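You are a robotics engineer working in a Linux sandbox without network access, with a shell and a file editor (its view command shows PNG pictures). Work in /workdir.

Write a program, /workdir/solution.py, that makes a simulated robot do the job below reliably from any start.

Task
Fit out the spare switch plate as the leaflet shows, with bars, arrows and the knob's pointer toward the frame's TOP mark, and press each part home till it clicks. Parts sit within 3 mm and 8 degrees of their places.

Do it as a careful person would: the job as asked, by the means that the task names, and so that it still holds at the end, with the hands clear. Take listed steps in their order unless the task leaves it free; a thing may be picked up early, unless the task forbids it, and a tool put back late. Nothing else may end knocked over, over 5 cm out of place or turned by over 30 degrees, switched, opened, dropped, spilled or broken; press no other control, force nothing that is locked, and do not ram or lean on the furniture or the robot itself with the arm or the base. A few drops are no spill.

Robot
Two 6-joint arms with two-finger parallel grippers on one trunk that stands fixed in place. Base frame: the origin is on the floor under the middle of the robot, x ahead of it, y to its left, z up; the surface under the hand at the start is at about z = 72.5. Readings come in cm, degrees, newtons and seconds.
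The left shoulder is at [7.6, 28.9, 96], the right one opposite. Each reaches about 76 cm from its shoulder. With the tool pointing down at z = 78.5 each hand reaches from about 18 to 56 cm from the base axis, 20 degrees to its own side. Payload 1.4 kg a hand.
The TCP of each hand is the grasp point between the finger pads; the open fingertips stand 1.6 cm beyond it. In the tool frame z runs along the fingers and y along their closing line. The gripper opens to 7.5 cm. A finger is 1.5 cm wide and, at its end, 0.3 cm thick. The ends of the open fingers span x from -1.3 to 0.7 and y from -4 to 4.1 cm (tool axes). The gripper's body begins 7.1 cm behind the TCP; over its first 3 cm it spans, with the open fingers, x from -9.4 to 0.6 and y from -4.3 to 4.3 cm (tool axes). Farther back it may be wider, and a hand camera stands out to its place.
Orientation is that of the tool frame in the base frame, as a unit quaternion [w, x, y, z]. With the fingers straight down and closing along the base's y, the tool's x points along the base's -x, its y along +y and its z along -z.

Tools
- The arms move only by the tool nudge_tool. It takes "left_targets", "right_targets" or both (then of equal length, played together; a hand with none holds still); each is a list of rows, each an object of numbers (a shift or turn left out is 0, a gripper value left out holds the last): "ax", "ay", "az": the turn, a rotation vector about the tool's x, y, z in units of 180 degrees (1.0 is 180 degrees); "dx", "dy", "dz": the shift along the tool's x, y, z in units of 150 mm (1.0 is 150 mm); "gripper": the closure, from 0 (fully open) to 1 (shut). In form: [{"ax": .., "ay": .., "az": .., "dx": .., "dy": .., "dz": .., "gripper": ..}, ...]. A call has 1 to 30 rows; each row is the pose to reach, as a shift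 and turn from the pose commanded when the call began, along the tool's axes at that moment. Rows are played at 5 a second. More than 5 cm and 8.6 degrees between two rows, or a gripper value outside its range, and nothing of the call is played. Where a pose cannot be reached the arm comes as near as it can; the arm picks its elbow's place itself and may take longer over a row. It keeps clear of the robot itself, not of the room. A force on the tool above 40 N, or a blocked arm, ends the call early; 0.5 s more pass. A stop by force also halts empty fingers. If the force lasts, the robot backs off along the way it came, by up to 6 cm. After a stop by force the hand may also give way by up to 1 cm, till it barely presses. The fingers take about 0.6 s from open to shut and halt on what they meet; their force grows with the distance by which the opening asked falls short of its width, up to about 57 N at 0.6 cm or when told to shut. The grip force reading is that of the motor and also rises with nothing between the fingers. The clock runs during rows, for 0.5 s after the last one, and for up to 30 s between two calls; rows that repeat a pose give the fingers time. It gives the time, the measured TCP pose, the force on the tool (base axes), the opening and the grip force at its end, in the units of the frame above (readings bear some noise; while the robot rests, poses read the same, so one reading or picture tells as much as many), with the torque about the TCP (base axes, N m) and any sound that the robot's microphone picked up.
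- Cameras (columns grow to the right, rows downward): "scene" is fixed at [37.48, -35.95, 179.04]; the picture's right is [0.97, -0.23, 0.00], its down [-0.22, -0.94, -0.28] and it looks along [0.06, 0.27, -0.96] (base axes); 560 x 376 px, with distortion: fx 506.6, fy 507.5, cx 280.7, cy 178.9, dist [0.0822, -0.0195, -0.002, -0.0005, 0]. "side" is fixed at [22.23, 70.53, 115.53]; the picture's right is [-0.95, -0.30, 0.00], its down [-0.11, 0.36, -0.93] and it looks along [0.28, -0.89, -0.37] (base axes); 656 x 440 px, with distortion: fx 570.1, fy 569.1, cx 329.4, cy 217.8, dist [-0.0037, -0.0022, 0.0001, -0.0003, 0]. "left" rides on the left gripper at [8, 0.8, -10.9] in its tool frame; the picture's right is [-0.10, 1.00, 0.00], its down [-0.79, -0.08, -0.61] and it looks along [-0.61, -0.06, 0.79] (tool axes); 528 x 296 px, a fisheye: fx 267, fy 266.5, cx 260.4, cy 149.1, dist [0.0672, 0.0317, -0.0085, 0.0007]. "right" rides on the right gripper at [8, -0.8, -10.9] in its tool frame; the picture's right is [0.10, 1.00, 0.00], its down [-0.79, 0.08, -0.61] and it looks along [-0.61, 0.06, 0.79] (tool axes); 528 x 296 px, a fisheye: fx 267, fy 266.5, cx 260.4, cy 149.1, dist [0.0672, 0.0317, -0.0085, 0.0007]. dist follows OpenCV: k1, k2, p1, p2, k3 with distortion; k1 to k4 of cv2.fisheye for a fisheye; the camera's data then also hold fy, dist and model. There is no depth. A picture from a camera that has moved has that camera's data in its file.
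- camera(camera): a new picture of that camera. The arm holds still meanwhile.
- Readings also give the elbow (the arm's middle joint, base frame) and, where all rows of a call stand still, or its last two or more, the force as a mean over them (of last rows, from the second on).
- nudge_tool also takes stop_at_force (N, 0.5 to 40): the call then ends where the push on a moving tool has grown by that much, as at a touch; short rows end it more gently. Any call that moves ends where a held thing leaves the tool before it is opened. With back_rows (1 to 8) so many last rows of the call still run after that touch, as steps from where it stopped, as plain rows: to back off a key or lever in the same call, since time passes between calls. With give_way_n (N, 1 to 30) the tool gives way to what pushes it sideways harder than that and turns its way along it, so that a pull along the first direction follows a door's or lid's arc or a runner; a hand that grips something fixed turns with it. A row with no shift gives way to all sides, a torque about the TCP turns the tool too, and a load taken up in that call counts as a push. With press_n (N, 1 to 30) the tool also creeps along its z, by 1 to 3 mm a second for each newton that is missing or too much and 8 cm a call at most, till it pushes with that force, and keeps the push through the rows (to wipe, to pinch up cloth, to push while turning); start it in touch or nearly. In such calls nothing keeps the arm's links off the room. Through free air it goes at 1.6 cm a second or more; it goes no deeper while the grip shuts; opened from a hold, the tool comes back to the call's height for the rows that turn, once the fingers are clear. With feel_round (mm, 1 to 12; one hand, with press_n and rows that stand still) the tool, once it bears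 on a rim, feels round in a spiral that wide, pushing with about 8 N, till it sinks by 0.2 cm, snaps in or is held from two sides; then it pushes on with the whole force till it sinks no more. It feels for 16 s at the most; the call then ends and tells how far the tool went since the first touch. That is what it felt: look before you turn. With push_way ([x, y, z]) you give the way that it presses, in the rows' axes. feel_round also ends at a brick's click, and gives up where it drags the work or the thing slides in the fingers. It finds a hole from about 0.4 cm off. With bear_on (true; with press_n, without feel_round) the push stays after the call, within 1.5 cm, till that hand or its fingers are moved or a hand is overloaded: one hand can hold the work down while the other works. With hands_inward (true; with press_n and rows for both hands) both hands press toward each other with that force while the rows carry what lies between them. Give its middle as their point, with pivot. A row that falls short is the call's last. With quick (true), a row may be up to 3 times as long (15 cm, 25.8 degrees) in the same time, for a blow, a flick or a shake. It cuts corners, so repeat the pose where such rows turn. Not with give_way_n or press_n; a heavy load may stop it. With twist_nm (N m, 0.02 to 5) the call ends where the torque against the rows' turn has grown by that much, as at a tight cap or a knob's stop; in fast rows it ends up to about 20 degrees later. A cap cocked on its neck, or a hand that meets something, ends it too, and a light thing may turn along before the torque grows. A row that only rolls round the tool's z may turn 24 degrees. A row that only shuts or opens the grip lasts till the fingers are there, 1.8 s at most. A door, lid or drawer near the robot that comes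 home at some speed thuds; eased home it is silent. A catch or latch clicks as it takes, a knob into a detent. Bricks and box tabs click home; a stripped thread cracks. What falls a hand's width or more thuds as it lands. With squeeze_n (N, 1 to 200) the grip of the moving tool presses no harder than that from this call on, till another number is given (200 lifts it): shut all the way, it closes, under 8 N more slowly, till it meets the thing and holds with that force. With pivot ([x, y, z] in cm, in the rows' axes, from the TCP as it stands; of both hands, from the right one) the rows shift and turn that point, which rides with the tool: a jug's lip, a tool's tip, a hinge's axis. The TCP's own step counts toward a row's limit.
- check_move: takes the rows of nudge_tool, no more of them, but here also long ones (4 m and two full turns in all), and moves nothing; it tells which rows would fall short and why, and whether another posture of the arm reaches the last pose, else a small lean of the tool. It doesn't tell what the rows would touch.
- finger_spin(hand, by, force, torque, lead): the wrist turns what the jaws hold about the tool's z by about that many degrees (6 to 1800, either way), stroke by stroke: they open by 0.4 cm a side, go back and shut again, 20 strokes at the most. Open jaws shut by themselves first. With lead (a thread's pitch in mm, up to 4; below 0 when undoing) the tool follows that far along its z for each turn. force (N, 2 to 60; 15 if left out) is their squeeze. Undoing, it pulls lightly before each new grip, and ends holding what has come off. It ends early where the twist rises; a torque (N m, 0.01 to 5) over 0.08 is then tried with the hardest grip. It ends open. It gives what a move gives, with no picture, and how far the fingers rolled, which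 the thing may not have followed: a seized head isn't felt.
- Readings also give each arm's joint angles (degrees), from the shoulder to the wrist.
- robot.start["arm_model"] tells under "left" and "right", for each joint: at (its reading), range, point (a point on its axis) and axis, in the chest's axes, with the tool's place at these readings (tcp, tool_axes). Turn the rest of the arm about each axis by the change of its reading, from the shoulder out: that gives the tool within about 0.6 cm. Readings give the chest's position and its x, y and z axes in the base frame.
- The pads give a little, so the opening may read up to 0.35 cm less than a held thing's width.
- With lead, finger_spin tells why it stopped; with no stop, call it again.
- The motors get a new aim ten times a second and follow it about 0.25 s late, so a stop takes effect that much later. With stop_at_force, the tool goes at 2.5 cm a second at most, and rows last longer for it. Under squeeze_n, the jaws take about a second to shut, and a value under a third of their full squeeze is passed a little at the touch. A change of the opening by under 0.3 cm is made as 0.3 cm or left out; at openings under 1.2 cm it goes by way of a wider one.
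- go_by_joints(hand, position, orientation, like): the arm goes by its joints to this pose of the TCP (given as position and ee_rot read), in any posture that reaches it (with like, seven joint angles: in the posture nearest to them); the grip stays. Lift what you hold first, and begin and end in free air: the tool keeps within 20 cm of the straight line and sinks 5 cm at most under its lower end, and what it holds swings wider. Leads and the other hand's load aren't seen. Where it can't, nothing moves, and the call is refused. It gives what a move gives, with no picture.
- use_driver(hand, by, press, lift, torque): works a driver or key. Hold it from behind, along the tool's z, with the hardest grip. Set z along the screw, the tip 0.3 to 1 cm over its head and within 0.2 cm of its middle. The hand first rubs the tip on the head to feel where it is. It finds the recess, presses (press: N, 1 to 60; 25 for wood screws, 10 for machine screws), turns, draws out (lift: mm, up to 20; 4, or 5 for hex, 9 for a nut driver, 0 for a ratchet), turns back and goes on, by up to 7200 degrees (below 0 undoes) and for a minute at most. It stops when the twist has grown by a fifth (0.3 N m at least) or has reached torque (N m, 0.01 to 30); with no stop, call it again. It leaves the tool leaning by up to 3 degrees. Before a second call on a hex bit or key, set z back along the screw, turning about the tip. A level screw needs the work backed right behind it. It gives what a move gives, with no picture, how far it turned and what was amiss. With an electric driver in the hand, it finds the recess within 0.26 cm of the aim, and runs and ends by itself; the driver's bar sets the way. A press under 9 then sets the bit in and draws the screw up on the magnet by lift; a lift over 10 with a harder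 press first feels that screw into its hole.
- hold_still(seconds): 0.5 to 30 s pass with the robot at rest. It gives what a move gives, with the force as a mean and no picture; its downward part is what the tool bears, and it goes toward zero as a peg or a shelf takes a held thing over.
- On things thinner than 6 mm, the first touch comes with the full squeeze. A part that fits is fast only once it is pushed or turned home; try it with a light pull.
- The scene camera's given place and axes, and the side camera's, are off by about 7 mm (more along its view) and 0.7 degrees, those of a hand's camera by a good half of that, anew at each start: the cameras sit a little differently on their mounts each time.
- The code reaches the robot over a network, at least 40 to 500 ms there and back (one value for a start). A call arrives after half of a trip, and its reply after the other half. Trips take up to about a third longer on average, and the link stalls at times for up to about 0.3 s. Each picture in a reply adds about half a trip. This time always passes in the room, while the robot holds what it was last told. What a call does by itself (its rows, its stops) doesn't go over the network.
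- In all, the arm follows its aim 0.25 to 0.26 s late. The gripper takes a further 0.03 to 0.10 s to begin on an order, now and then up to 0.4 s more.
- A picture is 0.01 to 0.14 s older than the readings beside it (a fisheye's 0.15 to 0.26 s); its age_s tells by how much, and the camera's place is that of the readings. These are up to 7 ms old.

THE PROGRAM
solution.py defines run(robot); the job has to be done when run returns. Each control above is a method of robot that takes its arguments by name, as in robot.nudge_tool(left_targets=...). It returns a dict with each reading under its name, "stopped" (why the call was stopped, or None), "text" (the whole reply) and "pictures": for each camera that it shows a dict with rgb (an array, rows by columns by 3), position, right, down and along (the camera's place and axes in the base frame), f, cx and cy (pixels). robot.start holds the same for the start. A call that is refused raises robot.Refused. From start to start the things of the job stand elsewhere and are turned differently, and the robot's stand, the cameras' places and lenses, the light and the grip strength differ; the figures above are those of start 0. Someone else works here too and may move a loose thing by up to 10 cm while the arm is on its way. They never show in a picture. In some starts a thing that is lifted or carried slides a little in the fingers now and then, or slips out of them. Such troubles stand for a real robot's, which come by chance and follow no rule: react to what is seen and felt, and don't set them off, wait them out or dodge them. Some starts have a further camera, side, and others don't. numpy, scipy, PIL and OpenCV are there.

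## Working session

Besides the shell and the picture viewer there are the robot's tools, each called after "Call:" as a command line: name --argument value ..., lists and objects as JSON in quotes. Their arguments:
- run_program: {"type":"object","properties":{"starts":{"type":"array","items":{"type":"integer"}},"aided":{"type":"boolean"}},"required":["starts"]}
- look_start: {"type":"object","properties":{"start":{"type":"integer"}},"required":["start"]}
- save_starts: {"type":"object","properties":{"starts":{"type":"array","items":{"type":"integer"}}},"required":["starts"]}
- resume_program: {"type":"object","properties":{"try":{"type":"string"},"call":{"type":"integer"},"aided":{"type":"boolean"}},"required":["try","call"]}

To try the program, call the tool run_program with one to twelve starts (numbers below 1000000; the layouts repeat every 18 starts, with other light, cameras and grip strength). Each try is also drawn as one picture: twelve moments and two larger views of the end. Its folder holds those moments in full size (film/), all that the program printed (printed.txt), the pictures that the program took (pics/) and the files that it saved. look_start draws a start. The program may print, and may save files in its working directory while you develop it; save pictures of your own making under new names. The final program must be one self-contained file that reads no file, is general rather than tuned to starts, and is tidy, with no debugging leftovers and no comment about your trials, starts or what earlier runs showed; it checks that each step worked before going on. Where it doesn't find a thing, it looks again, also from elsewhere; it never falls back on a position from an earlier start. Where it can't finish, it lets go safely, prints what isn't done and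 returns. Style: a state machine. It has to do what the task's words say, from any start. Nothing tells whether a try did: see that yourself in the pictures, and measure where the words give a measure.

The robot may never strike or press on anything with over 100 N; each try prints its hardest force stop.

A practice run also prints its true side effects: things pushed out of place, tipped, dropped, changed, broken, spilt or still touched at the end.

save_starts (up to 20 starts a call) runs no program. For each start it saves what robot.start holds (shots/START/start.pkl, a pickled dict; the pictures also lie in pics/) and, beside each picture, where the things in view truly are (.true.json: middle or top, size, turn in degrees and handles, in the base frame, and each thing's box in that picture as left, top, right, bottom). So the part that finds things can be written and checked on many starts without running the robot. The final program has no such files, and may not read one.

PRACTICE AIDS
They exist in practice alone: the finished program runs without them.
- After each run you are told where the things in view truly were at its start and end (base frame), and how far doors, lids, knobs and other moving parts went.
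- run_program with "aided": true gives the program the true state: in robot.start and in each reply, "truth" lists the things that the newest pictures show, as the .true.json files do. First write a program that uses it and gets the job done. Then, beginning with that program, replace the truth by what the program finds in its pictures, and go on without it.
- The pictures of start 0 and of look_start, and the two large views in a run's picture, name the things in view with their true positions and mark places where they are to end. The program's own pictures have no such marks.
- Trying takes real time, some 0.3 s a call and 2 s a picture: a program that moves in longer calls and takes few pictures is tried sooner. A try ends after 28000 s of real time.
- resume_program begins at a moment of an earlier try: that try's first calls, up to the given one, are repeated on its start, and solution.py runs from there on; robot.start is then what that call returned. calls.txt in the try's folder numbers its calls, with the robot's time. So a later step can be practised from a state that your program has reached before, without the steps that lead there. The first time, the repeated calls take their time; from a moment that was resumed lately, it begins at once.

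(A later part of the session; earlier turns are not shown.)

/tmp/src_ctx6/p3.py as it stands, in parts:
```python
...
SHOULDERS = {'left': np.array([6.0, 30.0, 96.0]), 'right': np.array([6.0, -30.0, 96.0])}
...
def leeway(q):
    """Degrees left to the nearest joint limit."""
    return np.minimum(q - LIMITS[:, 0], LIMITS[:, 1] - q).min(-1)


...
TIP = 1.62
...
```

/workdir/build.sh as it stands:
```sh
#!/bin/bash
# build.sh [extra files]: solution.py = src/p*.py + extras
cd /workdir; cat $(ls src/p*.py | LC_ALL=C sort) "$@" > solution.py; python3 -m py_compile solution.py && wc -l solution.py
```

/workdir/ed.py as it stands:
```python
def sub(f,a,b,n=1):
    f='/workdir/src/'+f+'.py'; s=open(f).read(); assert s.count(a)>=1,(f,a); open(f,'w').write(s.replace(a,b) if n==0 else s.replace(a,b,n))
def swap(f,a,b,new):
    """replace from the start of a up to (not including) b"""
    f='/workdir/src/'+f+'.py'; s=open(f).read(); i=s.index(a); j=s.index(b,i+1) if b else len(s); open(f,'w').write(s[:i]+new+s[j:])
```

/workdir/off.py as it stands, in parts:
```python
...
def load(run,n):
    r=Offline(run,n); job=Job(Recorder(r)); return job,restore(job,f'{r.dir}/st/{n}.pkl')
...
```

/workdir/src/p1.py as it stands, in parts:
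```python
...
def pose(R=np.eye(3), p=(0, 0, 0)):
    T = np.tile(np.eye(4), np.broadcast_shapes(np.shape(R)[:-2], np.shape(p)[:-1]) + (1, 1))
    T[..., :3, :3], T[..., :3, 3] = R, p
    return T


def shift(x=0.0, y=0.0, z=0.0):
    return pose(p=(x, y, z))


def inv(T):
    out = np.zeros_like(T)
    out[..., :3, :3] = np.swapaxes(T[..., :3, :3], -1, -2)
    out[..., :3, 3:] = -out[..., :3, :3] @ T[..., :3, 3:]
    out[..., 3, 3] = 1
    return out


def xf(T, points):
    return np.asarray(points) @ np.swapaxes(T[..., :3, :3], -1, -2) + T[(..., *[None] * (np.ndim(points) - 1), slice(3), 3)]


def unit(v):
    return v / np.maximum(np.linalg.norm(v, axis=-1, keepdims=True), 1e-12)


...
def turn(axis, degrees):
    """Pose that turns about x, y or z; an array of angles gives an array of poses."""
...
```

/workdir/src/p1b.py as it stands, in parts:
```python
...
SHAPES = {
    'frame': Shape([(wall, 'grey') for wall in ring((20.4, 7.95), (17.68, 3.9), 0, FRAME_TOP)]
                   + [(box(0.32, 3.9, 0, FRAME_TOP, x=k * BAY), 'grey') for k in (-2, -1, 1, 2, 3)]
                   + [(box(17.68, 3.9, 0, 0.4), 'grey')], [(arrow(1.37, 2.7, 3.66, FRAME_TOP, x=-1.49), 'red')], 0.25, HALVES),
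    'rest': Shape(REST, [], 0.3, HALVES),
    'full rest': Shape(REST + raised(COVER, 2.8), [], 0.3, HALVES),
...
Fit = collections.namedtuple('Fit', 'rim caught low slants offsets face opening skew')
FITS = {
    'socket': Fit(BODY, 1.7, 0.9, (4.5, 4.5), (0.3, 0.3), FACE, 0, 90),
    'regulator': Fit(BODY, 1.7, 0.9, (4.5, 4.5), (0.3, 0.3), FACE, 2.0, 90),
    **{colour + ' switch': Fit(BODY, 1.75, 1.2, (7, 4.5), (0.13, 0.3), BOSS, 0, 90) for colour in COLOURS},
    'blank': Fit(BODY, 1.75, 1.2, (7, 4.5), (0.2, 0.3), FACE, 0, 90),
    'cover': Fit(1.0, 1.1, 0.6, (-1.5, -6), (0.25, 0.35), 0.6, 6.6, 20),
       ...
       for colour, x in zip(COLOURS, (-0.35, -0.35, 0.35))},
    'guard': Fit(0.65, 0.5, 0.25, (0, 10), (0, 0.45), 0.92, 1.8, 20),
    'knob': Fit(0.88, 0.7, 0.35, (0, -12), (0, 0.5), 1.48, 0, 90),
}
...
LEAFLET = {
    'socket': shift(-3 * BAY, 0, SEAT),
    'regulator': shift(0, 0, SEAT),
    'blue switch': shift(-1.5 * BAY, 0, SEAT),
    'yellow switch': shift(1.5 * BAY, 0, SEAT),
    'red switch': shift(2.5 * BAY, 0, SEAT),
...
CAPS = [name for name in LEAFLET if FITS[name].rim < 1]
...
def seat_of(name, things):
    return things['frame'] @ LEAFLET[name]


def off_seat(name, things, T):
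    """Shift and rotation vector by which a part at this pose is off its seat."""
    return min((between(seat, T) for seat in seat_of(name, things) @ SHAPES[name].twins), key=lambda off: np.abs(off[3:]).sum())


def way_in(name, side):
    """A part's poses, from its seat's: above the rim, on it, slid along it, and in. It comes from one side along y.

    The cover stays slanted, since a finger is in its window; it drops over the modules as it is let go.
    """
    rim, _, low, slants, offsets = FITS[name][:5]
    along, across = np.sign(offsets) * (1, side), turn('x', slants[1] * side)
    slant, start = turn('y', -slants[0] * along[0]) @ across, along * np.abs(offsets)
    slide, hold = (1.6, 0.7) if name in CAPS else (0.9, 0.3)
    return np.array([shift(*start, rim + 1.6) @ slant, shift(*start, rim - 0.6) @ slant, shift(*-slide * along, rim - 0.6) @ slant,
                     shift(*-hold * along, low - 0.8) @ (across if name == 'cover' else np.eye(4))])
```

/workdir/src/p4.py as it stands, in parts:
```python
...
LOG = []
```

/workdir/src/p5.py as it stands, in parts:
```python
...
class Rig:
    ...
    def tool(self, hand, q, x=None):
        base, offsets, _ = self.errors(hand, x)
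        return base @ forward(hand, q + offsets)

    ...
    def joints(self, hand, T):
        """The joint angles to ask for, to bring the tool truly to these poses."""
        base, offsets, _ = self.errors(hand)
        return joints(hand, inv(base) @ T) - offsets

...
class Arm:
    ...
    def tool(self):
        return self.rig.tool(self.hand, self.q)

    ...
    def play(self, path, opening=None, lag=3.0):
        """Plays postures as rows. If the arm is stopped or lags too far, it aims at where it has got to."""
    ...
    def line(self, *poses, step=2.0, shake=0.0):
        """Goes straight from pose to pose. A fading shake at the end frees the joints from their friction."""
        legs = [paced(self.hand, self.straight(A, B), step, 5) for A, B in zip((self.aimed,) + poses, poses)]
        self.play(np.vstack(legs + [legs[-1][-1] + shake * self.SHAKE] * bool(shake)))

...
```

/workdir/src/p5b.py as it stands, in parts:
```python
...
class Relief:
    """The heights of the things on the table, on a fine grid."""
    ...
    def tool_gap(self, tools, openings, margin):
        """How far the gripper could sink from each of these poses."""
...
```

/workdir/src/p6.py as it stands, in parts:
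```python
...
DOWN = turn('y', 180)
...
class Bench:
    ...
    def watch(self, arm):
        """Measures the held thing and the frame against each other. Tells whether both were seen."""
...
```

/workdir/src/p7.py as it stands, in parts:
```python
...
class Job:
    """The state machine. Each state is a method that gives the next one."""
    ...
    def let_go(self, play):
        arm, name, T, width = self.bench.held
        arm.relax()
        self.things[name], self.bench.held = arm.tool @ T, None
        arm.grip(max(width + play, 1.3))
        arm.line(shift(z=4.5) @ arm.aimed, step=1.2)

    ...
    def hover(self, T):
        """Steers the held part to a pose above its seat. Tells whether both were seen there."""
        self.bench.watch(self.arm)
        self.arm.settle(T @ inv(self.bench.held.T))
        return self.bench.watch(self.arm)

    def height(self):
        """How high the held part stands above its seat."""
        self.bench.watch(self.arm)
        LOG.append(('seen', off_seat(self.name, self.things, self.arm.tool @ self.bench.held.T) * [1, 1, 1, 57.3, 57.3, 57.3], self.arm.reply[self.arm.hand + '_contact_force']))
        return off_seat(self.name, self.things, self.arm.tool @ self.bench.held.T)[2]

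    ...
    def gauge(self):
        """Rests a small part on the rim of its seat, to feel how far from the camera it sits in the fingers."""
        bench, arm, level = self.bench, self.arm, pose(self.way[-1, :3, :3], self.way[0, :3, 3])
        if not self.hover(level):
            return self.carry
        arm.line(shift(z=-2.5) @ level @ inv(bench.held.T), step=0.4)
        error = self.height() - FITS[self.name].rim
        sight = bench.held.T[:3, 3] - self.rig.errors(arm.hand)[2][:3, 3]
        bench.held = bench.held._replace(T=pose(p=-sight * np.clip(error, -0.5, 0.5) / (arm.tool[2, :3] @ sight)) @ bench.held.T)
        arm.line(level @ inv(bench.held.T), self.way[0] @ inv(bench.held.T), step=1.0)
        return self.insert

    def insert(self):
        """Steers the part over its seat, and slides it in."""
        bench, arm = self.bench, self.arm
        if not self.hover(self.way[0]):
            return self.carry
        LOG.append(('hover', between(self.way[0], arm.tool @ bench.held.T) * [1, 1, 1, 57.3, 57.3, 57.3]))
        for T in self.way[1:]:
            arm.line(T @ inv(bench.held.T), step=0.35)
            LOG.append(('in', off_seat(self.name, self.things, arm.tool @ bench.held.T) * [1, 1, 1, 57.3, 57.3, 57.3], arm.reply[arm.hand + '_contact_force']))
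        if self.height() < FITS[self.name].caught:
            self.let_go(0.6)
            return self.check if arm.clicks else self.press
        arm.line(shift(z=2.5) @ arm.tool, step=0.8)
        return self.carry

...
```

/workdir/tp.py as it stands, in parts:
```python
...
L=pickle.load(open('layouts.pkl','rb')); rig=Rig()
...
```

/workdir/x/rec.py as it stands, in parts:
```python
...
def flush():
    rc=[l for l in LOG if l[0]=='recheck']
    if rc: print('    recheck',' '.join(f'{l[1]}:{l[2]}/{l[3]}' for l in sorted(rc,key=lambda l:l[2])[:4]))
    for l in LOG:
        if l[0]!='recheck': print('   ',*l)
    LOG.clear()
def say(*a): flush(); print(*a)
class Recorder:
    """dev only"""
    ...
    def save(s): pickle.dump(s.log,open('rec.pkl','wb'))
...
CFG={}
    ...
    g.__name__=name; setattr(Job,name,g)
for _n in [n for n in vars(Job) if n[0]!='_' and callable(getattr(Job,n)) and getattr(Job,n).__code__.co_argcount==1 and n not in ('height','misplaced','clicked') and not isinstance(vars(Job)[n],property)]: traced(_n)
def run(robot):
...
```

Call:
run_program --starts '[0]'

```text
start 0: the program ran to its end; ended at 312 s after 162 calls; force stops 0; side effects: regulator knob is still touched; picture: runs/026_start0/film.png
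truly, at the start (base frame, cm): socket module middle [68.8, -11.0, 74.1], turned -146.0 degrees; fan regulator middle [50.2, 25.3, 74.5], turned 58.0 degrees; blank module middle [50.5, -18.2, 73.5], turned 106.0 degrees; blue switch module middle [31.9, -9.7, 73.5], turned 118.0 degrees; blue barred rocker middle [61.3, -34.3, 74.6], turned -75.0 degrees; yellow switch module middle [59.7, -16.2, 73.5], turned -145.0 degrees; yellow barred rocker middle [58.6, -24.2, 74.6], turned -75.0 degrees; red switch module middle [37.7, -25.4, 73.5], turned -12.0 degrees; red barred rocker middle [59.9, -29.3, 74.6], turned -75.0 degrees; regulator knob middle [39.6, -0.6, 73.2], turned -130.0 degrees; socket guard middle [47.3, -36.2, 73.6], turned -168.0 degrees; plate cover middle [63.3, 7.1, 75.7], turned -81.0 degrees; cover rest middle [63.3, 7.1, 73.9], turned -81.0 degrees; cream towel middle [61.4, -58.7, 74.3], its own corners [[50.8, -63.3, 73.0], [60.0, -66.4, 73.0], [73.3, -70.0, 72.9], [52.8, -59.1, 78.2]], 32% lying open
truly, at the end (base frame, cm): socket module middle [68.8, -11.0, 74.1], turned -146.0 degrees; fan regulator middle [48.0, 7.8, 76.2], turned -89.0 degrees; blank module middle [50.5, -18.2, 73.5], turned 106.0 degrees; blue switch module middle [31.9, -9.7, 73.5], turned 118.0 degrees; blue barred rocker middle [61.3, -34.3, 74.6], turned -75.0 degrees; yellow switch module middle [59.7, -16.2, 73.5], turned -145.0 degrees; yellow barred rocker middle [58.6, -24.2, 74.6], turned -75.0 degrees; red switch module middle [37.7, -25.4, 73.5], turned -12.0 degrees; red barred rocker middle [59.9, -29.3, 74.6], turned -75.0 degrees; regulator knob middle [47.9, 8.0, 79.9], turned -89.0 degrees; socket guard middle [47.3, -36.2, 73.6], turned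 -168.0 degrees; plate cover middle [63.3, 7.1, 75.7], turned -81.0 degrees; cover rest middle [63.3, 7.1, 73.9], turned -81.0 degrees; rocker board middle [59.9, -29.3, 73.5], turned -75.0 degrees; switch plate leaflet middle [86.1, -6.1, 85.8], turned -82.0 degrees
round [('frame', 1.0, 52), ('regulator', 0.0, 0)]
    camera [ 0.02 -0.04  0.05 -0.17 -0.01 -0.  ]
    settle [-0.13  0.05 -0.15]
    settle [ 0.08 -0.06  0.05]
    gripped [ 0.04  0.09 -0.05] 2.26
[79 t=142 cpu=18] knob carry
    held [0.87, 0.85] [-0.12  0.02 -0.08  0.34  1.15  0.34] 2.26
    held [0.46, 0.49] [-0.    0.01  0.   -0.31  0.34  0.01] 2.26
[82 t=144 cpu=18] knob gauge
2.3621388522820355 [-15.3   21.29 105.6   28.68 -68.78 -81.82] [ 37.27   1.07 139.34 -53.86  36.36 -23.43]
    held [0.53, 0.53] [-0.   -0.01  0.01  0.44  0.52  0.33] 2.26
[98 t=190 cpu=28] knob gauge
    bearing [0.94] 397
    watch True 0.86 65 [(0.95, 231), (0.95, 166)]
    settle [-0.09  0.1   0.01]
    bearing [0.93] 464
    watch True 0.73 70 [(0.91, 302), (0.99, 162)]
    bearing [0.9] 442
    watch True 0.55 71 [(0.87, 309), (0.98, 133)]
    seen [ 0.23 -0.35  0.88  0.4  -0.23  0.11] [1.2, -1.1, 3.6]
    settle [-0.07 -0.01 -0.12]
    settle [ 0.11 -0.01  0.09]
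    settle [-0.11  0.11 -0.12]
    settle [ 0.06 -0.    0.2 ]
    settle [ 0.01 -0.14 -0.09]
    seen [-0.13 -0.01  1.61 -0.04  0.04  0.1 ] [0.8, -0.7, 0.9]
    seen [-0.    0.18  0.87  0.29 -0.04  0.12] [-0.5, -0.8, 3.6]
    seen [-0.01  0.19  0.88  0.64 -0.01  0.36] [-0.3, 0.9, 2.4]
    seen [-0.01  0.18  0.87  0.88  0.31  0.3 ] [-0.2, -0.7, 8.3]
try 118
    settle [0.03 0.13 0.04]
    settle [ 0.1  -0.14  0.29]
    settle [-0.2   0.06 -0.35]
    settle [0.17 0.   0.04]
    settle [-0.04 -0.01 -0.01]
    seen [-0.03  0.08  1.53  0.05  0.4   0.13] [-1.1, 0.5, -0.7]
    seen [ 0.03  0.14  0.87  0.32 -0.03  0.  ] [-2.9, 1.4, 3.4]
    seen [ 0.02  0.16  0.87  0.46 -0.16  0.14] [0.1, 1.1, 2.5]
    seen [0.02 0.16 0.86 0.79 0.09 0.44] [1.0, -2.1, 8.6]
try 133
    settle [-0.06  0.09  0.01]
    settle [-0.07 -0.   -0.08]
    settle [ 0.07  0.02 -0.01]
    seen [-0.04 -0.05  1.5  -0.07 -0.02  0.12] [1.9, -1.2, 0.6]
    seen [ 0.06  0.07  0.82 -0.24 -0.27  0.32] [-0.7, -0.5, 2.4]
    seen [ 0.03 -0.01  0.18  0.14 -0.25  0.1 ] [-1.6, 0.9, 0.1]
    seen [ 0.    0.04  0.12  0.34 -0.27  0.13] [-3.2, 0.9, 5.1]
try 146
    settle [-0.02 -0.08  0.04]
    settle [-0.03 -0.02  0.08]
    settle [ 0.08  0.07 -0.03]
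    settle [ 0.06 -0.12  0.05]
    settle [-0.07  0.01 -0.08]
    seen [-0.04  0.13  1.59  0.38  0.01  0.24] [-1.7, 1.3, 0.1]
    seen [ 0.05  0.25  0.88  0.42 -0.18  0.29] [-1.1, -0.4, 2.0]
    seen [ 0.03  0.26  0.88  0.42 -0.04  0.38] [-0.9, 0.3, 3.7]
    seen [0.04 0.27 0.88 0.91 0.26 0.46] [-3.1, 1.0, 7.2]
try 161
```

```bash
cd /workdir; ls runs/026*/pics | sed -n 28,50p; python3 - <<'EOF'
import glob,cv2,numpy as np
fs=sorted(glob.glob('runs/026*/pics/*_right.png'))[-3:]; print(fs)
ims=[cv2.resize((np.clip(cv2.imread(f)/255*1.8,0,1)**.6*255).astype(np.uint8)[0:170,160:370],None,fx=2.4,fy=2.4,interpolation=cv2.INTER_CUBIC) for f in fs]
cv2.imwrite('v/o.jpg',np.hstack(ims))
EOF
```

```text
025_left.png
027_left.json
027_left.png
032_right.json
032_right.png
034_right.json
034_right.png
037_right.json
037_right.png
039_right.json
039_right.png
040_scene.json
040_scene.png
044_left.json
044_left.png
048_left.json
048_left.png
055_left.json
055_left.png
058_left.json
058_left.png
059_left.json
059_left.png
['runs/026_start0/pics/108_right.png', 'runs/026_start0/pics/111_right.png', 'runs/026_start0/pics/114_right.png']
```

View /workdir/v/o.jpg

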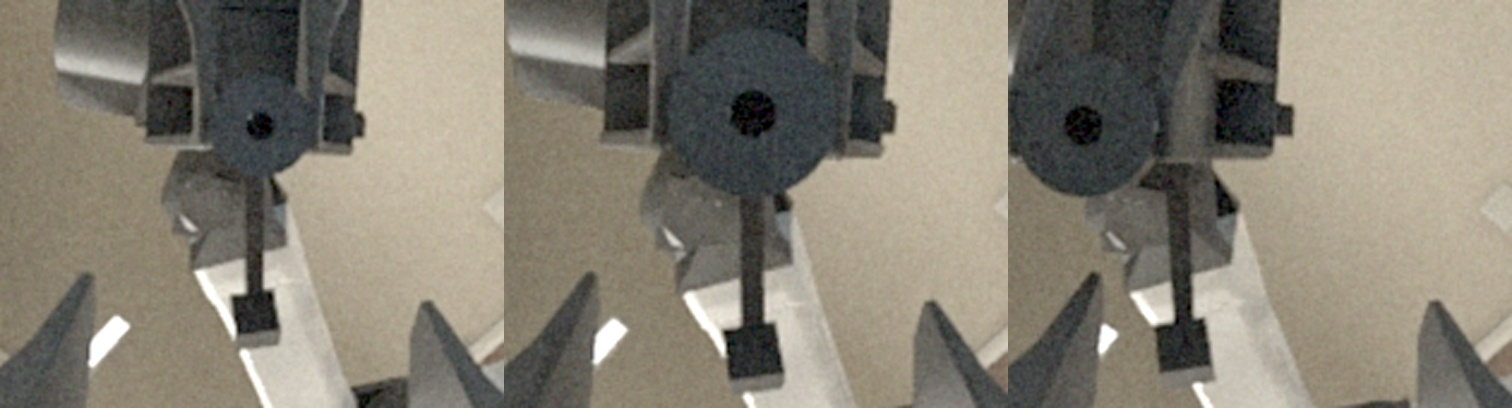

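```bash
cd /workdir && cat > x/e9.py <<'EOF'

def run(robot):
    robot=Recorder(robot); job=Job(robot); b=job.bench
    for n in list(LEAFLET):
        if n not in('regulator','knob'): del LEAFLET[n]
    CFG['until']=('knob','insert')
    try:
        try: job.run(job.calibrate)
        except Stop: pass
        CFG.clear(); L=job.arm; seat0=seat_of('knob',b.things); rs=np.random.default_rng(3); say('EXP')
        def go(*P,**k): L.line(*[seat@T@inv(b.held.T) for T in P],**k)
        def kin(): return off_seat('knob',b.things,L.tool@b.held.T)[:3]
        def see(): b.watch(L); return kin()
        for trial in range(5):
            err=np.r_[rs.uniform(-.15,.15,2),0]; seat=seat0@pose(p=err)
            for how in 'ABCDE':
                out=[]; t=robot.t
                S=turn('x',{'A':12,'B':22,'C':0,'D':7,'E':0}[how]); y0=-.5 if how in'AB' else -.3 if how in 'CD' else 0
                L.line(seat@shift(0,y0,2.0)@S@inv(b.held.T)); job.hover(seat@shift(0,y0,1.8)@S)
                if how in 'AB':
                    go(shift(0,y0,.25)@S,step=.35); out+=[kin()]
                    go(shift(0,1.6,.25)@S,step=.35); out+=[see()]
                    go(shift(0,.3,.1)@S,step=.35,shake=1.2); out+=[kin()]
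                    go(shift(0,.2,-.3),step=.35,shake=1.2)
                elif how in 'CD':
                    go(shift(0,y0,.35)@S,step=.35); out+=[kin()]
                    ys=np.linspace(-.3,.4,12)
                    for k in range(0,12,4):
                        go(*[shift(1.6*(-1)**j,ys[j],.3)@S for j in range(k,k+4)],step=.8); out+=[kin()]
                    go(shift(0,0,-.3),step=.5,shake=1.2)
                else:
                    go(shift(0,0,.3),step=.35); out+=[kin()]
                    for R0,R1 in ((.8,1.3),(1.3,1.8),(1.8,1.0)):
                        a=np.arange(24)*np.pi/4; R=np.linspace(R0,R1,24)
                        L.play(b.rig.joints(L.hand,seat@pose(p=np.c_[R*np.cos(a),R*np.sin(a),0*a+.3])@inv(b.held.T))); out+=[kin()]
                    go(shift(0,0,-.3),step=.5,shake=1.2)
                h=see(); LOG[:]=[l for l in LOG if l[0]=='ODD']; say(how,err[:2],'OK ' if h[2]<.6 else 'no ',*out,h,round(robot.t-t))
                L.line(shift(z=2.2)@L.tool,step=.6)
    finally: flush(); robot.save()
EOF
./build.sh x/rec.py x/e9.py
```

```text
1894 solution.py
```

Call:
run_program --starts '[0]'

```text
start 0: the program ran to its end; ended at 761 s after 368 calls; force stops 0; side effects: regulator knob is still touched; picture: runs/027_start0/film.png
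truly, at the start (base frame, cm): socket module middle [68.8, -11.0, 74.1], turned -146.0 degrees; fan regulator middle [50.2, 25.3, 74.5], turned 58.0 degrees; blank module middle [50.5, -18.2, 73.5], turned 106.0 degrees; blue switch module middle [31.9, -9.7, 73.5], turned 118.0 degrees; blue barred rocker middle [61.3, -34.3, 74.6], turned -75.0 degrees; yellow switch module middle [59.7, -16.2, 73.5], turned -145.0 degrees; yellow barred rocker middle [58.6, -24.2, 74.6], turned -75.0 degrees; red switch module middle [37.7, -25.4, 73.5], turned -12.0 degrees; red barred rocker middle [59.9, -29.3, 74.6], turned -75.0 degrees; regulator knob middle [39.6, -0.6, 73.2], turned -130.0 degrees; socket guard middle [47.3, -36.2, 73.6], turned -168.0 degrees; plate cover middle [63.3, 7.1, 75.7], turned -81.0 degrees; cover rest middle [63.3, 7.1, 73.9], turned -81.0 degrees; cream towel middle [61.4, -58.7, 74.3], its own corners [[50.8, -63.3, 73.0], [60.0, -66.4, 73.0], [73.3, -70.0, 72.9], [52.8, -59.1, 78.2]], 32% lying open
truly, at the end (base frame, cm): socket module middle [68.8, -11.0, 74.1], turned -146.0 degrees; fan regulator middle [48.0, 7.8, 76.2], turned -90.0 degrees; blank module middle [50.5, -18.2, 73.5], turned 106.0 degrees; blue switch module middle [31.9, -9.7, 73.5], turned 118.0 degrees; blue barred rocker middle [61.3, -34.3, 74.6], turned -75.0 degrees; yellow switch module middle [59.7, -16.2, 73.5], turned -145.0 degrees; yellow barred rocker middle [58.6, -24.2, 74.6], turned -75.0 degrees; red switch module middle [37.7, -25.4, 73.5], turned -12.0 degrees; red barred rocker middle [59.9, -29.3, 74.6], turned -75.0 degrees; regulator knob middle [47.8, 7.9, 79.9], turned -89.0 degrees; socket guard middle [47.3, -36.2, 73.6], turned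 -168.0 degrees; plate cover middle [63.3, 7.1, 75.7], turned -81.0 degrees; cover rest middle [63.3, 7.1, 73.9], turned -81.0 degrees; rocker board middle [59.9, -29.3, 73.5], turned -75.0 degrees; switch plate leaflet middle [86.1, -6.1, 85.8], turned -82.0 degrees
  0.19] [-0.25  0.12  0.19] [0.03 0.06 0.11] 27
D [-0.12 -0.08] OK  [ 0.21 -0.2   0.85] [-0.22  0.11  0.29] [-0.24  0.13  0.29] [-0.23  0.15  0.24] [0.01 0.05 0.12] 24
E [-0.12 -0.08] OK  [-0.23  0.17  0.81] [ 0.18 -0.24  0.73] [-1.13 -1.16  0.26] [-0.17 -1.82  0.16] [-0.34 -1.79  0.03] 26
A [0.09 0.02] no  [ 0.26 -0.29  0.78] [0.32 0.26 0.94] [0.36 0.2  0.93] [0.2  0.5  0.86] 17
B [0.09 0.02] no  [ 0.2  -0.26  0.75] [ 0.25 -0.28  0.8 ] [ 0.31 -0.27  0.8 ] [0.06 0.48 0.85] 18
C [0.09 0.02] OK  [ 0.1 -0.3  0.8] [-0.25  0.1   0.2 ] [-0.24  0.12  0.15] [-0.25  0.13  0.15] [0.04 0.04 0.09] 24
D [0.09 0.02] OK  [ 0.24 -0.12  0.86] [-0.15  0.17  0.27] [-0.17  0.2   0.3 ] [-0.2   0.19  0.27] [0.05 0.03 0.11] 24
E [0.09 0.02] OK  [0.2  0.18 0.81] [ 0.32 -0.24  0.76] [-1.14 -1.25  0.37] [-0.99 -0.73  0.25] [-1.31 -0.53 -0.06] 26
A [-0.12 -0.02] OK  [-0.09 -0.36  0.71] [0.02 0.08 0.27] [0.11 0.03 0.24] [0.05 0.05 0.03] 17
B [-0.12 -0.02] no  [-0.1  -0.46  0.65] [-0.13 -0.43  0.72] [-0.08 -0.46  0.75] [-0.19  0.26  0.81] 18
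C [-0.12 -0.02] OK  [-0.05 -0.26  0.76] [-0.23  0.05  0.17] [-0.21  0.09  0.17] [-0.2   0.14  0.14] [0.04 0.04 0.07] 24
D [-0.12 -0.02] OK  [-0.04 -0.25  0.81] [-0.31  0.1   0.73] [-0.23  0.19  0.34] [-0.21  0.2   0.23] [0.05 0.03 0.07] 24
E [-0.12 -0.02] OK  [-0.1   0.08  0.76] [ 0.57 -0.63  0.75] [-0.04 -1.9   0.34] [-0.47 -1.78  0.23] [-0.62 -1.7   0.27] 30
A [-0.01 -0.1 ] OK  [ 0.25 -0.57  0.68] [0.15 0.12 0.85] [0.17 0.1  0.86] [0.05 0.05 0.04] 17
B [-0.01 -0.1 ] no  [-0.07 -0.62  0.62] [-0.13 -0.55  0.68] [-0.07 -0.56  0.69] [0.03 0.07 0.72] 18
C [-0.01 -0.1 ] OK  [ 0.1  -0.16  0.8 ] [-0.26  0.09  0.27] [-0.25  0.1   0.18] [-0.24  0.13  0.15] [0.04 0.02 0.08] 27
D [-0.01 -0.1 ] OK  [ 0.02 -0.28  0.73] [-0.24  0.14  0.43] [-0.2   0.14  0.27] [-0.22  0.15  0.27] [0.06 0.01 0.07] 24
E [-0.01 -0.1 ] OK  [ 0.13 -0.02  0.69] [ 0.31 -0.24  0.51] [ 0.33 -0.29  0.53] [ 0.29 -0.21  0.49] [0.07 0.01 0.05] 26
A [ 0.07 -0.12] no  [ 0.25 -0.52  0.74] [0.35 0.51 0.94] [0.41 0.45 0.96] [0.15 0.65 0.81] 17
B [ 0.07 -0.12] OK  [ 0.26 -0.48  0.64] [ 0.22 -0.43  0.7 ] [ 0.27 -0.48  0.72] [0.04 0.04 0.03] 18
C [ 0.07 -0.12] OK  [ 0.12 -0.12  0.81] [-0.3   0.07  0.29] [-0.24  0.1   0.15] [-0.25  0.15  0.18] [0.07 0.03 0.07] 24
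D [ 0.07 -0.12] OK  [ 0.11 -0.25  0.74] [-0.24 -0.01  0.75] [-0.16  0.15  0.2 ] [-0.17  0.16  0.18] [0.08 0.01 0.05] 24
E [ 0.07 -0.12] OK  [ 0.12 -0.08  0.65] [ 0.34 -0.26  0.44] [ 0.36 -0.3   0.45] [ 0.31 -0.27  0.45] [0.07 0.   0.05] 34
```

```bash
cd /workdir; sed -n '/^EXP/,$p' runs/027*/printed.txt | cut -c1-150 | head -9
```

```text
EXP
A [-0.12 -0.08] OK  [-0.06 -0.62  0.79] [-0.02  0.07  0.32] [0.08 0.04 0.32] [0.01 0.05 0.1 ] 16
B [-0.12 -0.08] OK  [ 0.12 -0.5   0.69] [-0.04 -0.44  0.77] [0.09 0.02 0.58] [0.02 0.05 0.1 ] 18
C [-0.12 -0.08] OK  [ 0.04 -0.18  0.81] [-0.27  0.08  0.28] [-0.25  0.08  0.19] [-0.25  0.12  0.19] [0.03 0.06 0.11] 27
D [-0.12 -0.08] OK  [ 0.21 -0.2   0.85] [-0.22  0.11  0.29] [-0.24  0.13  0.29] [-0.23  0.15  0.24] [0.01 0.05 0.12] 24
E [-0.12 -0.08] OK  [-0.23  0.17  0.81] [ 0.18 -0.24  0.73] [-1.13 -1.16  0.26] [-0.17 -1.82  0.16] [-0.34 -1.79  0.03] 26
A [0.09 0.02] no  [ 0.26 -0.29  0.78] [0.32 0.26 0.94] [0.36 0.2  0.93] [0.2  0.5  0.86] 17
B [0.09 0.02] no  [ 0.2  -0.26  0.75] [ 0.25 -0.28  0.8 ] [ 0.31 -0.27  0.8 ] [0.06 0.48 0.85] 18
C [0.09 0.02] OK  [ 0.1 -0.3  0.8] [-0.25  0.1   0.2 ] [-0.24  0.12  0.15] [-0.25  0.13  0.15] [0.04 0.04 0.09] 24
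```

```bash
cd /workdir && cat > /tmp/e.py <<'EOF'
import sys; sys.path.insert(0,'/workdir')
from ed import *
swap('p1b',"def way_in(",None,'''def way_in(name, side):
    """A part's poses, from its seat's: above the rim, on it, slid along it, and in. It comes from one side along y.

    A round fit has no corner to bear on, so the part goes in zigzags; they are wide because friction holds the soft arm back.
    The cover stays slanted, since a finger is in its window; it drops over the modules as it is let go.
    """
    rim, _, low, slants, offsets = FITS[name][:5]
    along, across = np.sign(offsets) * (1, side), turn('x', slants[1] * side)
    slant, start = turn('y', -slants[0] * along[0]) @ across, along * np.abs(offsets)
    if offsets[0]:
        slide, hold = (1.6, 0.7) if name in CAPS else (0.9, 0.3)
        slides = [-slide * along]
    else:
        slides, hold = [(1.6 * (-1) ** k, y) for k, y in enumerate(np.linspace(start[1], -start[1], 14))], 0
    return np.array([shift(*start, rim + 1.6) @ slant, *[shift(*place, rim - 0.6) @ slant for place in [start, *slides]],
                     shift(*-hold * along, low - 0.8) @ (across if name == 'cover' else np.eye(4))])
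''')
sub('p1b',"Fit(0.65, 0.5, 0.25, (0, 10), (0, 0.45)","Fit(0.65, 0.4, 0.1, (0, 6), (0, 0.42)")
sub('p1b',"Fit(0.88, 0.7, 0.35, (0, -12), (0, 0.5)","Fit(0.88, 0.5, 0.1, (0, -4), (0, 0.42)")
swap('p7',"        for T in self.way[1:]:","            self.let_go(0.6)",'''        arm.line(self.way[1] @ inv(bench.held.T), step=0.35)
        LOG.append(('on', off_seat(self.name, self.things, arm.tool @ bench.held.T) * [1, 1, 1, 57.3, 57.3, 57.3], arm.reply[arm.hand + '_contact_force']))
        arm.line(*self.way[2:] @ inv(bench.held.T), step=0.35 if len(self.way) < 5 else 0.7)
        x, y, z = self.offset()
        if z < FITS[self.name].caught and np.hypot(x, y) < 0.7:
''')
sub('p7',"""    def height(self):
        \"\"\"How high the held part stands above its seat.\"\"\"""","""    def offset(self):
        \"\"\"Where the held part is seen to be, from its seat.\"\"\"""")
sub('p7',"self.arm.tool @ self.bench.held.T)[2]","self.arm.tool @ self.bench.held.T)[:3]")
sub('p7',"error = self.height() - ","error = self.offset()[2] - ")
EOF
python3 /tmp/e.py; sed -i "s/('height','misplaced'/('offset','misplaced'/" x/rec.py; python3 - <<'EOF'
import cv2,numpy as np,glob
ims=[cv2.resize((np.clip(cv2.imread(glob.glob(f'shots/{s}/pics/*scene.png')[0])/255*1.4,0,1)**.75*255).astype(np.uint8),(750,504)) for s in (2,7)]
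cv2.imwrite('v/o.jpg',np.hstack(ims))
import pickle; L=pickle.load(open('layouts.pkl','rb'))
for i in (2,7): print({k:v[:2,3].round(0).tolist() for k,v in L[i].items()})
EOF
```

```text
{'socket': [50.0, -19.0], 'regulator': [41.0, 20.0], 'blank': [71.0, 8.0], 'blue switch': [43.0, 2.0], 'blue rocker': [70.0, -14.0], 'yellow switch': [76.0, 21.0], 'yellow rocker': [66.0, -4.0], 'red switch': [60.0, 2.0], 'red rocker': [68.0, -9.0], 'knob': [34.0, 21.0], 'guard': [46.0, 11.0], 'cover': [64.0, 24.0], 'rest': [64.0, 24.0], 'board': [68.0, -9.0], 'frame': [53.0, 23.0]}
{'socket': [39.0, 15.0], 'regulator': [31.0, 19.0], 'blank': [63.0, -18.0], 'blue switch': [46.0, -12.0], 'blue rocker': [56.0, -30.0], 'yellow switch': [41.0, -1.0], 'yellow rocker': [55.0, -19.0], 'red switch': [39.0, -13.0], 'red rocker': [55.0, -24.0], 'knob': [71.0, 4.0], 'guard': [38.0, 7.0], 'cover': [59.0, 20.0], 'rest': [59.0, 20.0], 'board': [55.0, -24.0]}
```

View /workdir/v/o.jpg

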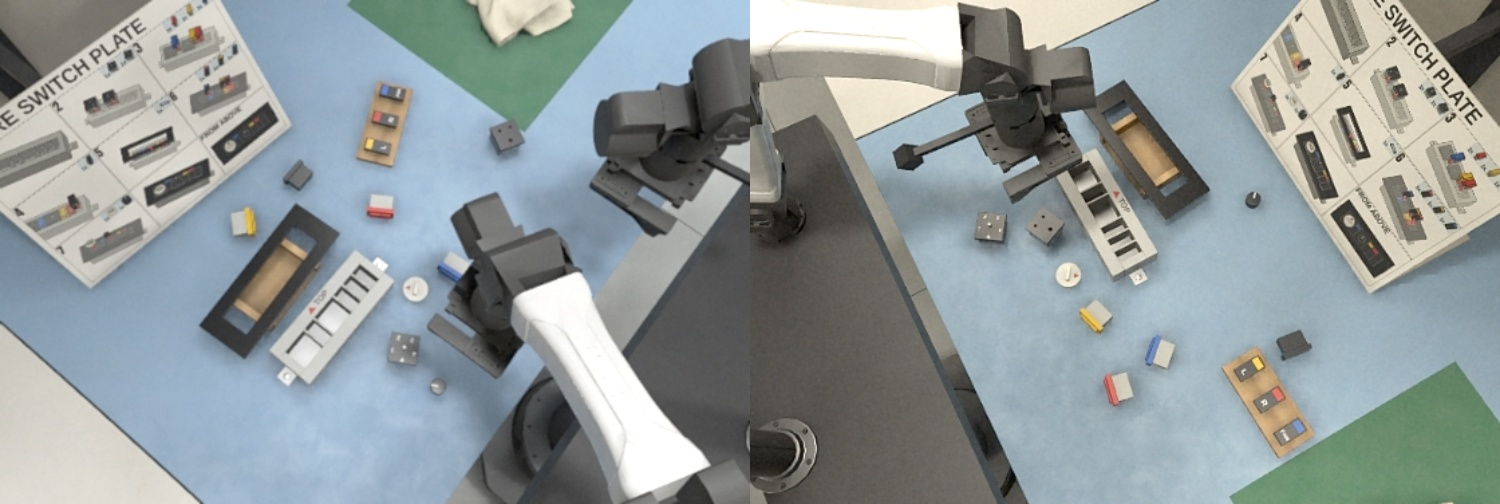

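```bash
cd /workdir && cat > t16.py <<'EOF'
exec(open('tp.py').read().split("if __name__")[0])
rs=np.random.default_rng(0)
for i,n in ((2,'yellow switch'),(2,'blank'),(7,'knob')):
    th=dict(L[i])
    for m in LEAFLET:
        if m==n: break
        th[m]=seat_of(m,th)
    sh,T=SHAPES[n],th[n]; C=xf(T,sh.corners); top=C[:,2].max(); mid=xf(T,sh.centre)
    print(i,n,mid.round(1),'yaw of y',np.degrees(np.arctan2(T[1,1],T[0,1])).round(0))
    rel=Relief([(SHAPES[o],P) for o,P in th.items()])
    N=60000
    for mode,tiltmax in (('level',0),('t15',15),('t30',30),('t45',45),('drag',80)):
        yaw=rs.uniform(-180,180,N); pitch=rs.uniform(-40,70,N); tilt=rs.uniform(-1,1,N)*tiltmax
        tools=turn('z',yaw)@turn('x',tilt)@turn('y',-pitch)@DOWN
        cl=tools[:,:3,1]; w=np.ptp((C-mid)@cl.T,axis=0)
        if mode=='drag': op=0*w; z=top+0.25+0*w
        else: op=np.minimum(w+1.0,7.5); z=top-0.35-np.abs(cl[:,2])*np.ptp((C-mid)@unit(cl*[1,1,0]).T,axis=0)/2/np.hypot(cl[:,0],cl[:,1])
        tools[:,:3,3]=np.c_[np.tile(mid[:2],(N,1)),z]-TIP*tools[:,:3,2]
        for h in SHOULDERS:
            sl=leeway(joints(h,tools)); k=np.flatnonzero(sl>1)
            if not len(k): print('  ',mode,h,'unreachable'); continue
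            gap=(rel if mode=='drag' else Relief([(SHAPES[o],P) for o,P in th.items() if o!=n])).tool_gap(tools[k],op[k],0.3)
            s=np.minimum(sl[k]/20,gap+(.4 if mode=='drag' else 0)); j=s.argmax(); kk=k[j]
            print('  ',mode,h,'slack %.1f gap %.2f'%(sl[kk],gap[j]),'yaw %.0f pitch %.0f tilt %.0f w %.1f'%(yaw[kk],pitch[kk],tilt[kk],w[kk]),joints(h,tools[kk]).round(0))
EOF
python3 t16.py
```

```text
2 yellow switch [74.5 20.  73.5] yaw of y 139.0
   level left slack 7.4 gap -1.53 yaw 0 pitch 49 tilt -0 w 5.2 [-10.  83.  31.  17.   7.  -7.]
   level right unreachable
   t15 left slack 4.3 gap -1.45 yaw 1 pitch 48 tilt 1 w 5.2 [-10.  84.  28.  19.   9.  -6.]
   t15 right unreachable
   t30 left slack 1.5 gap -1.77 yaw -44 pitch 42 tilt 20 w 4.1 [ -8.  86.  26.  23. -11.  40.]
   t30 right unreachable
   t45 left slack 3.5 gap -1.54 yaw 24 pitch 42 tilt -21 w 5.5 [ -8.  86.  28.  21.   7. -37.]
   t45 right unreachable
   drag left slack 11.9 gap 0.18 yaw 105 pitch -12 tilt -37 w 5.1 [  -5.   79.   40.   23.    0. -106.]
   drag right unreachable
2 blank [73.   8.1 73.5] yaw of y -88.0
   level left slack 1.9 gap 0.24 yaw -1 pitch 54 tilt -0 w 4.5 [-22.  87.  26.  15.  16. -13.]
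   level right unreachable
   t15 left slack 2.2 gap -0.04 yaw 1 pitch 54 tilt 0 w 4.5 [-22.  87.  26.  15.  19. -14.]
   t15 right unreachable
   t30 left slack 10.3 gap -0.42 yaw 1 pitch 55 tilt -4 w 4.6 [-21.  84.  34.   9.  16. -17.]
   t30 right unreachable
   t45 left slack 4.3 gap -0.09 yaw 1 pitch 53 tilt -4 w 4.6 [-21.  86.  28.  14.  14. -17.]
   t45 right unreachable
   drag left slack 16.8 gap 0.28 yaw -114 pitch 1 tilt 45 w 4.7 [-21.  80.  41.  15.  -3.  92.]
   drag right unreachable
7 knob [70.7  3.7 73.2] yaw of y 44.0
   level left slack 1.7 gap -1.67 yaw 8 pitch 58 tilt -0 w 2.4 [-29.  89.  26.  14.  31. -22.]
   level right slack 1.2 gap -2.19 yaw 26 pitch 60 tilt -0 w 2.4 [28. 91. 25.  5. -1.  1.]
   t15 left slack 1.6 gap -0.18 yaw 8 pitch 50 tilt -12 w 2.6 [-25.  87.  26.  19.  18. -31.]
   t15 right slack 1.4 gap -2.23 yaw 26 pitch 60 tilt 0 w 2.4 [28. 91. 25.  4. -1.  1.]
   t30 left slack 4.8 gap -0.36 yaw 15 pitch 49 tilt -17 w 2.7 [-25.  86.  29.  17.  20. -39.]
   t30 right slack 7.3 gap -2.40 yaw 61 pitch 54 tilt -30 w 2.8 [ 27.  89.  31.   1.  13. -43.]
   t45 left slack 12.4 gap -0.45 yaw 11 pitch 49 tilt -18 w 2.7 [-24.  83.  36.  11.  15. -36.]
   t45 right slack 3.3 gap -1.52 yaw 77 pitch 48 tilt -37 w 2.8 [ 26.  91.  27.   6.  19. -58.]
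   drag left slack 9.5 gap 0.06 yaw 86 pitch -0 tilt -40 w 2.8 [ -21.   83.   34.   26.   11. -104.]
   drag right slack 10.5 gap 0.01 yaw -75 pitch -1 tilt 51 w 2.6 [26. 86. 35.  9. -7. 97.]
```

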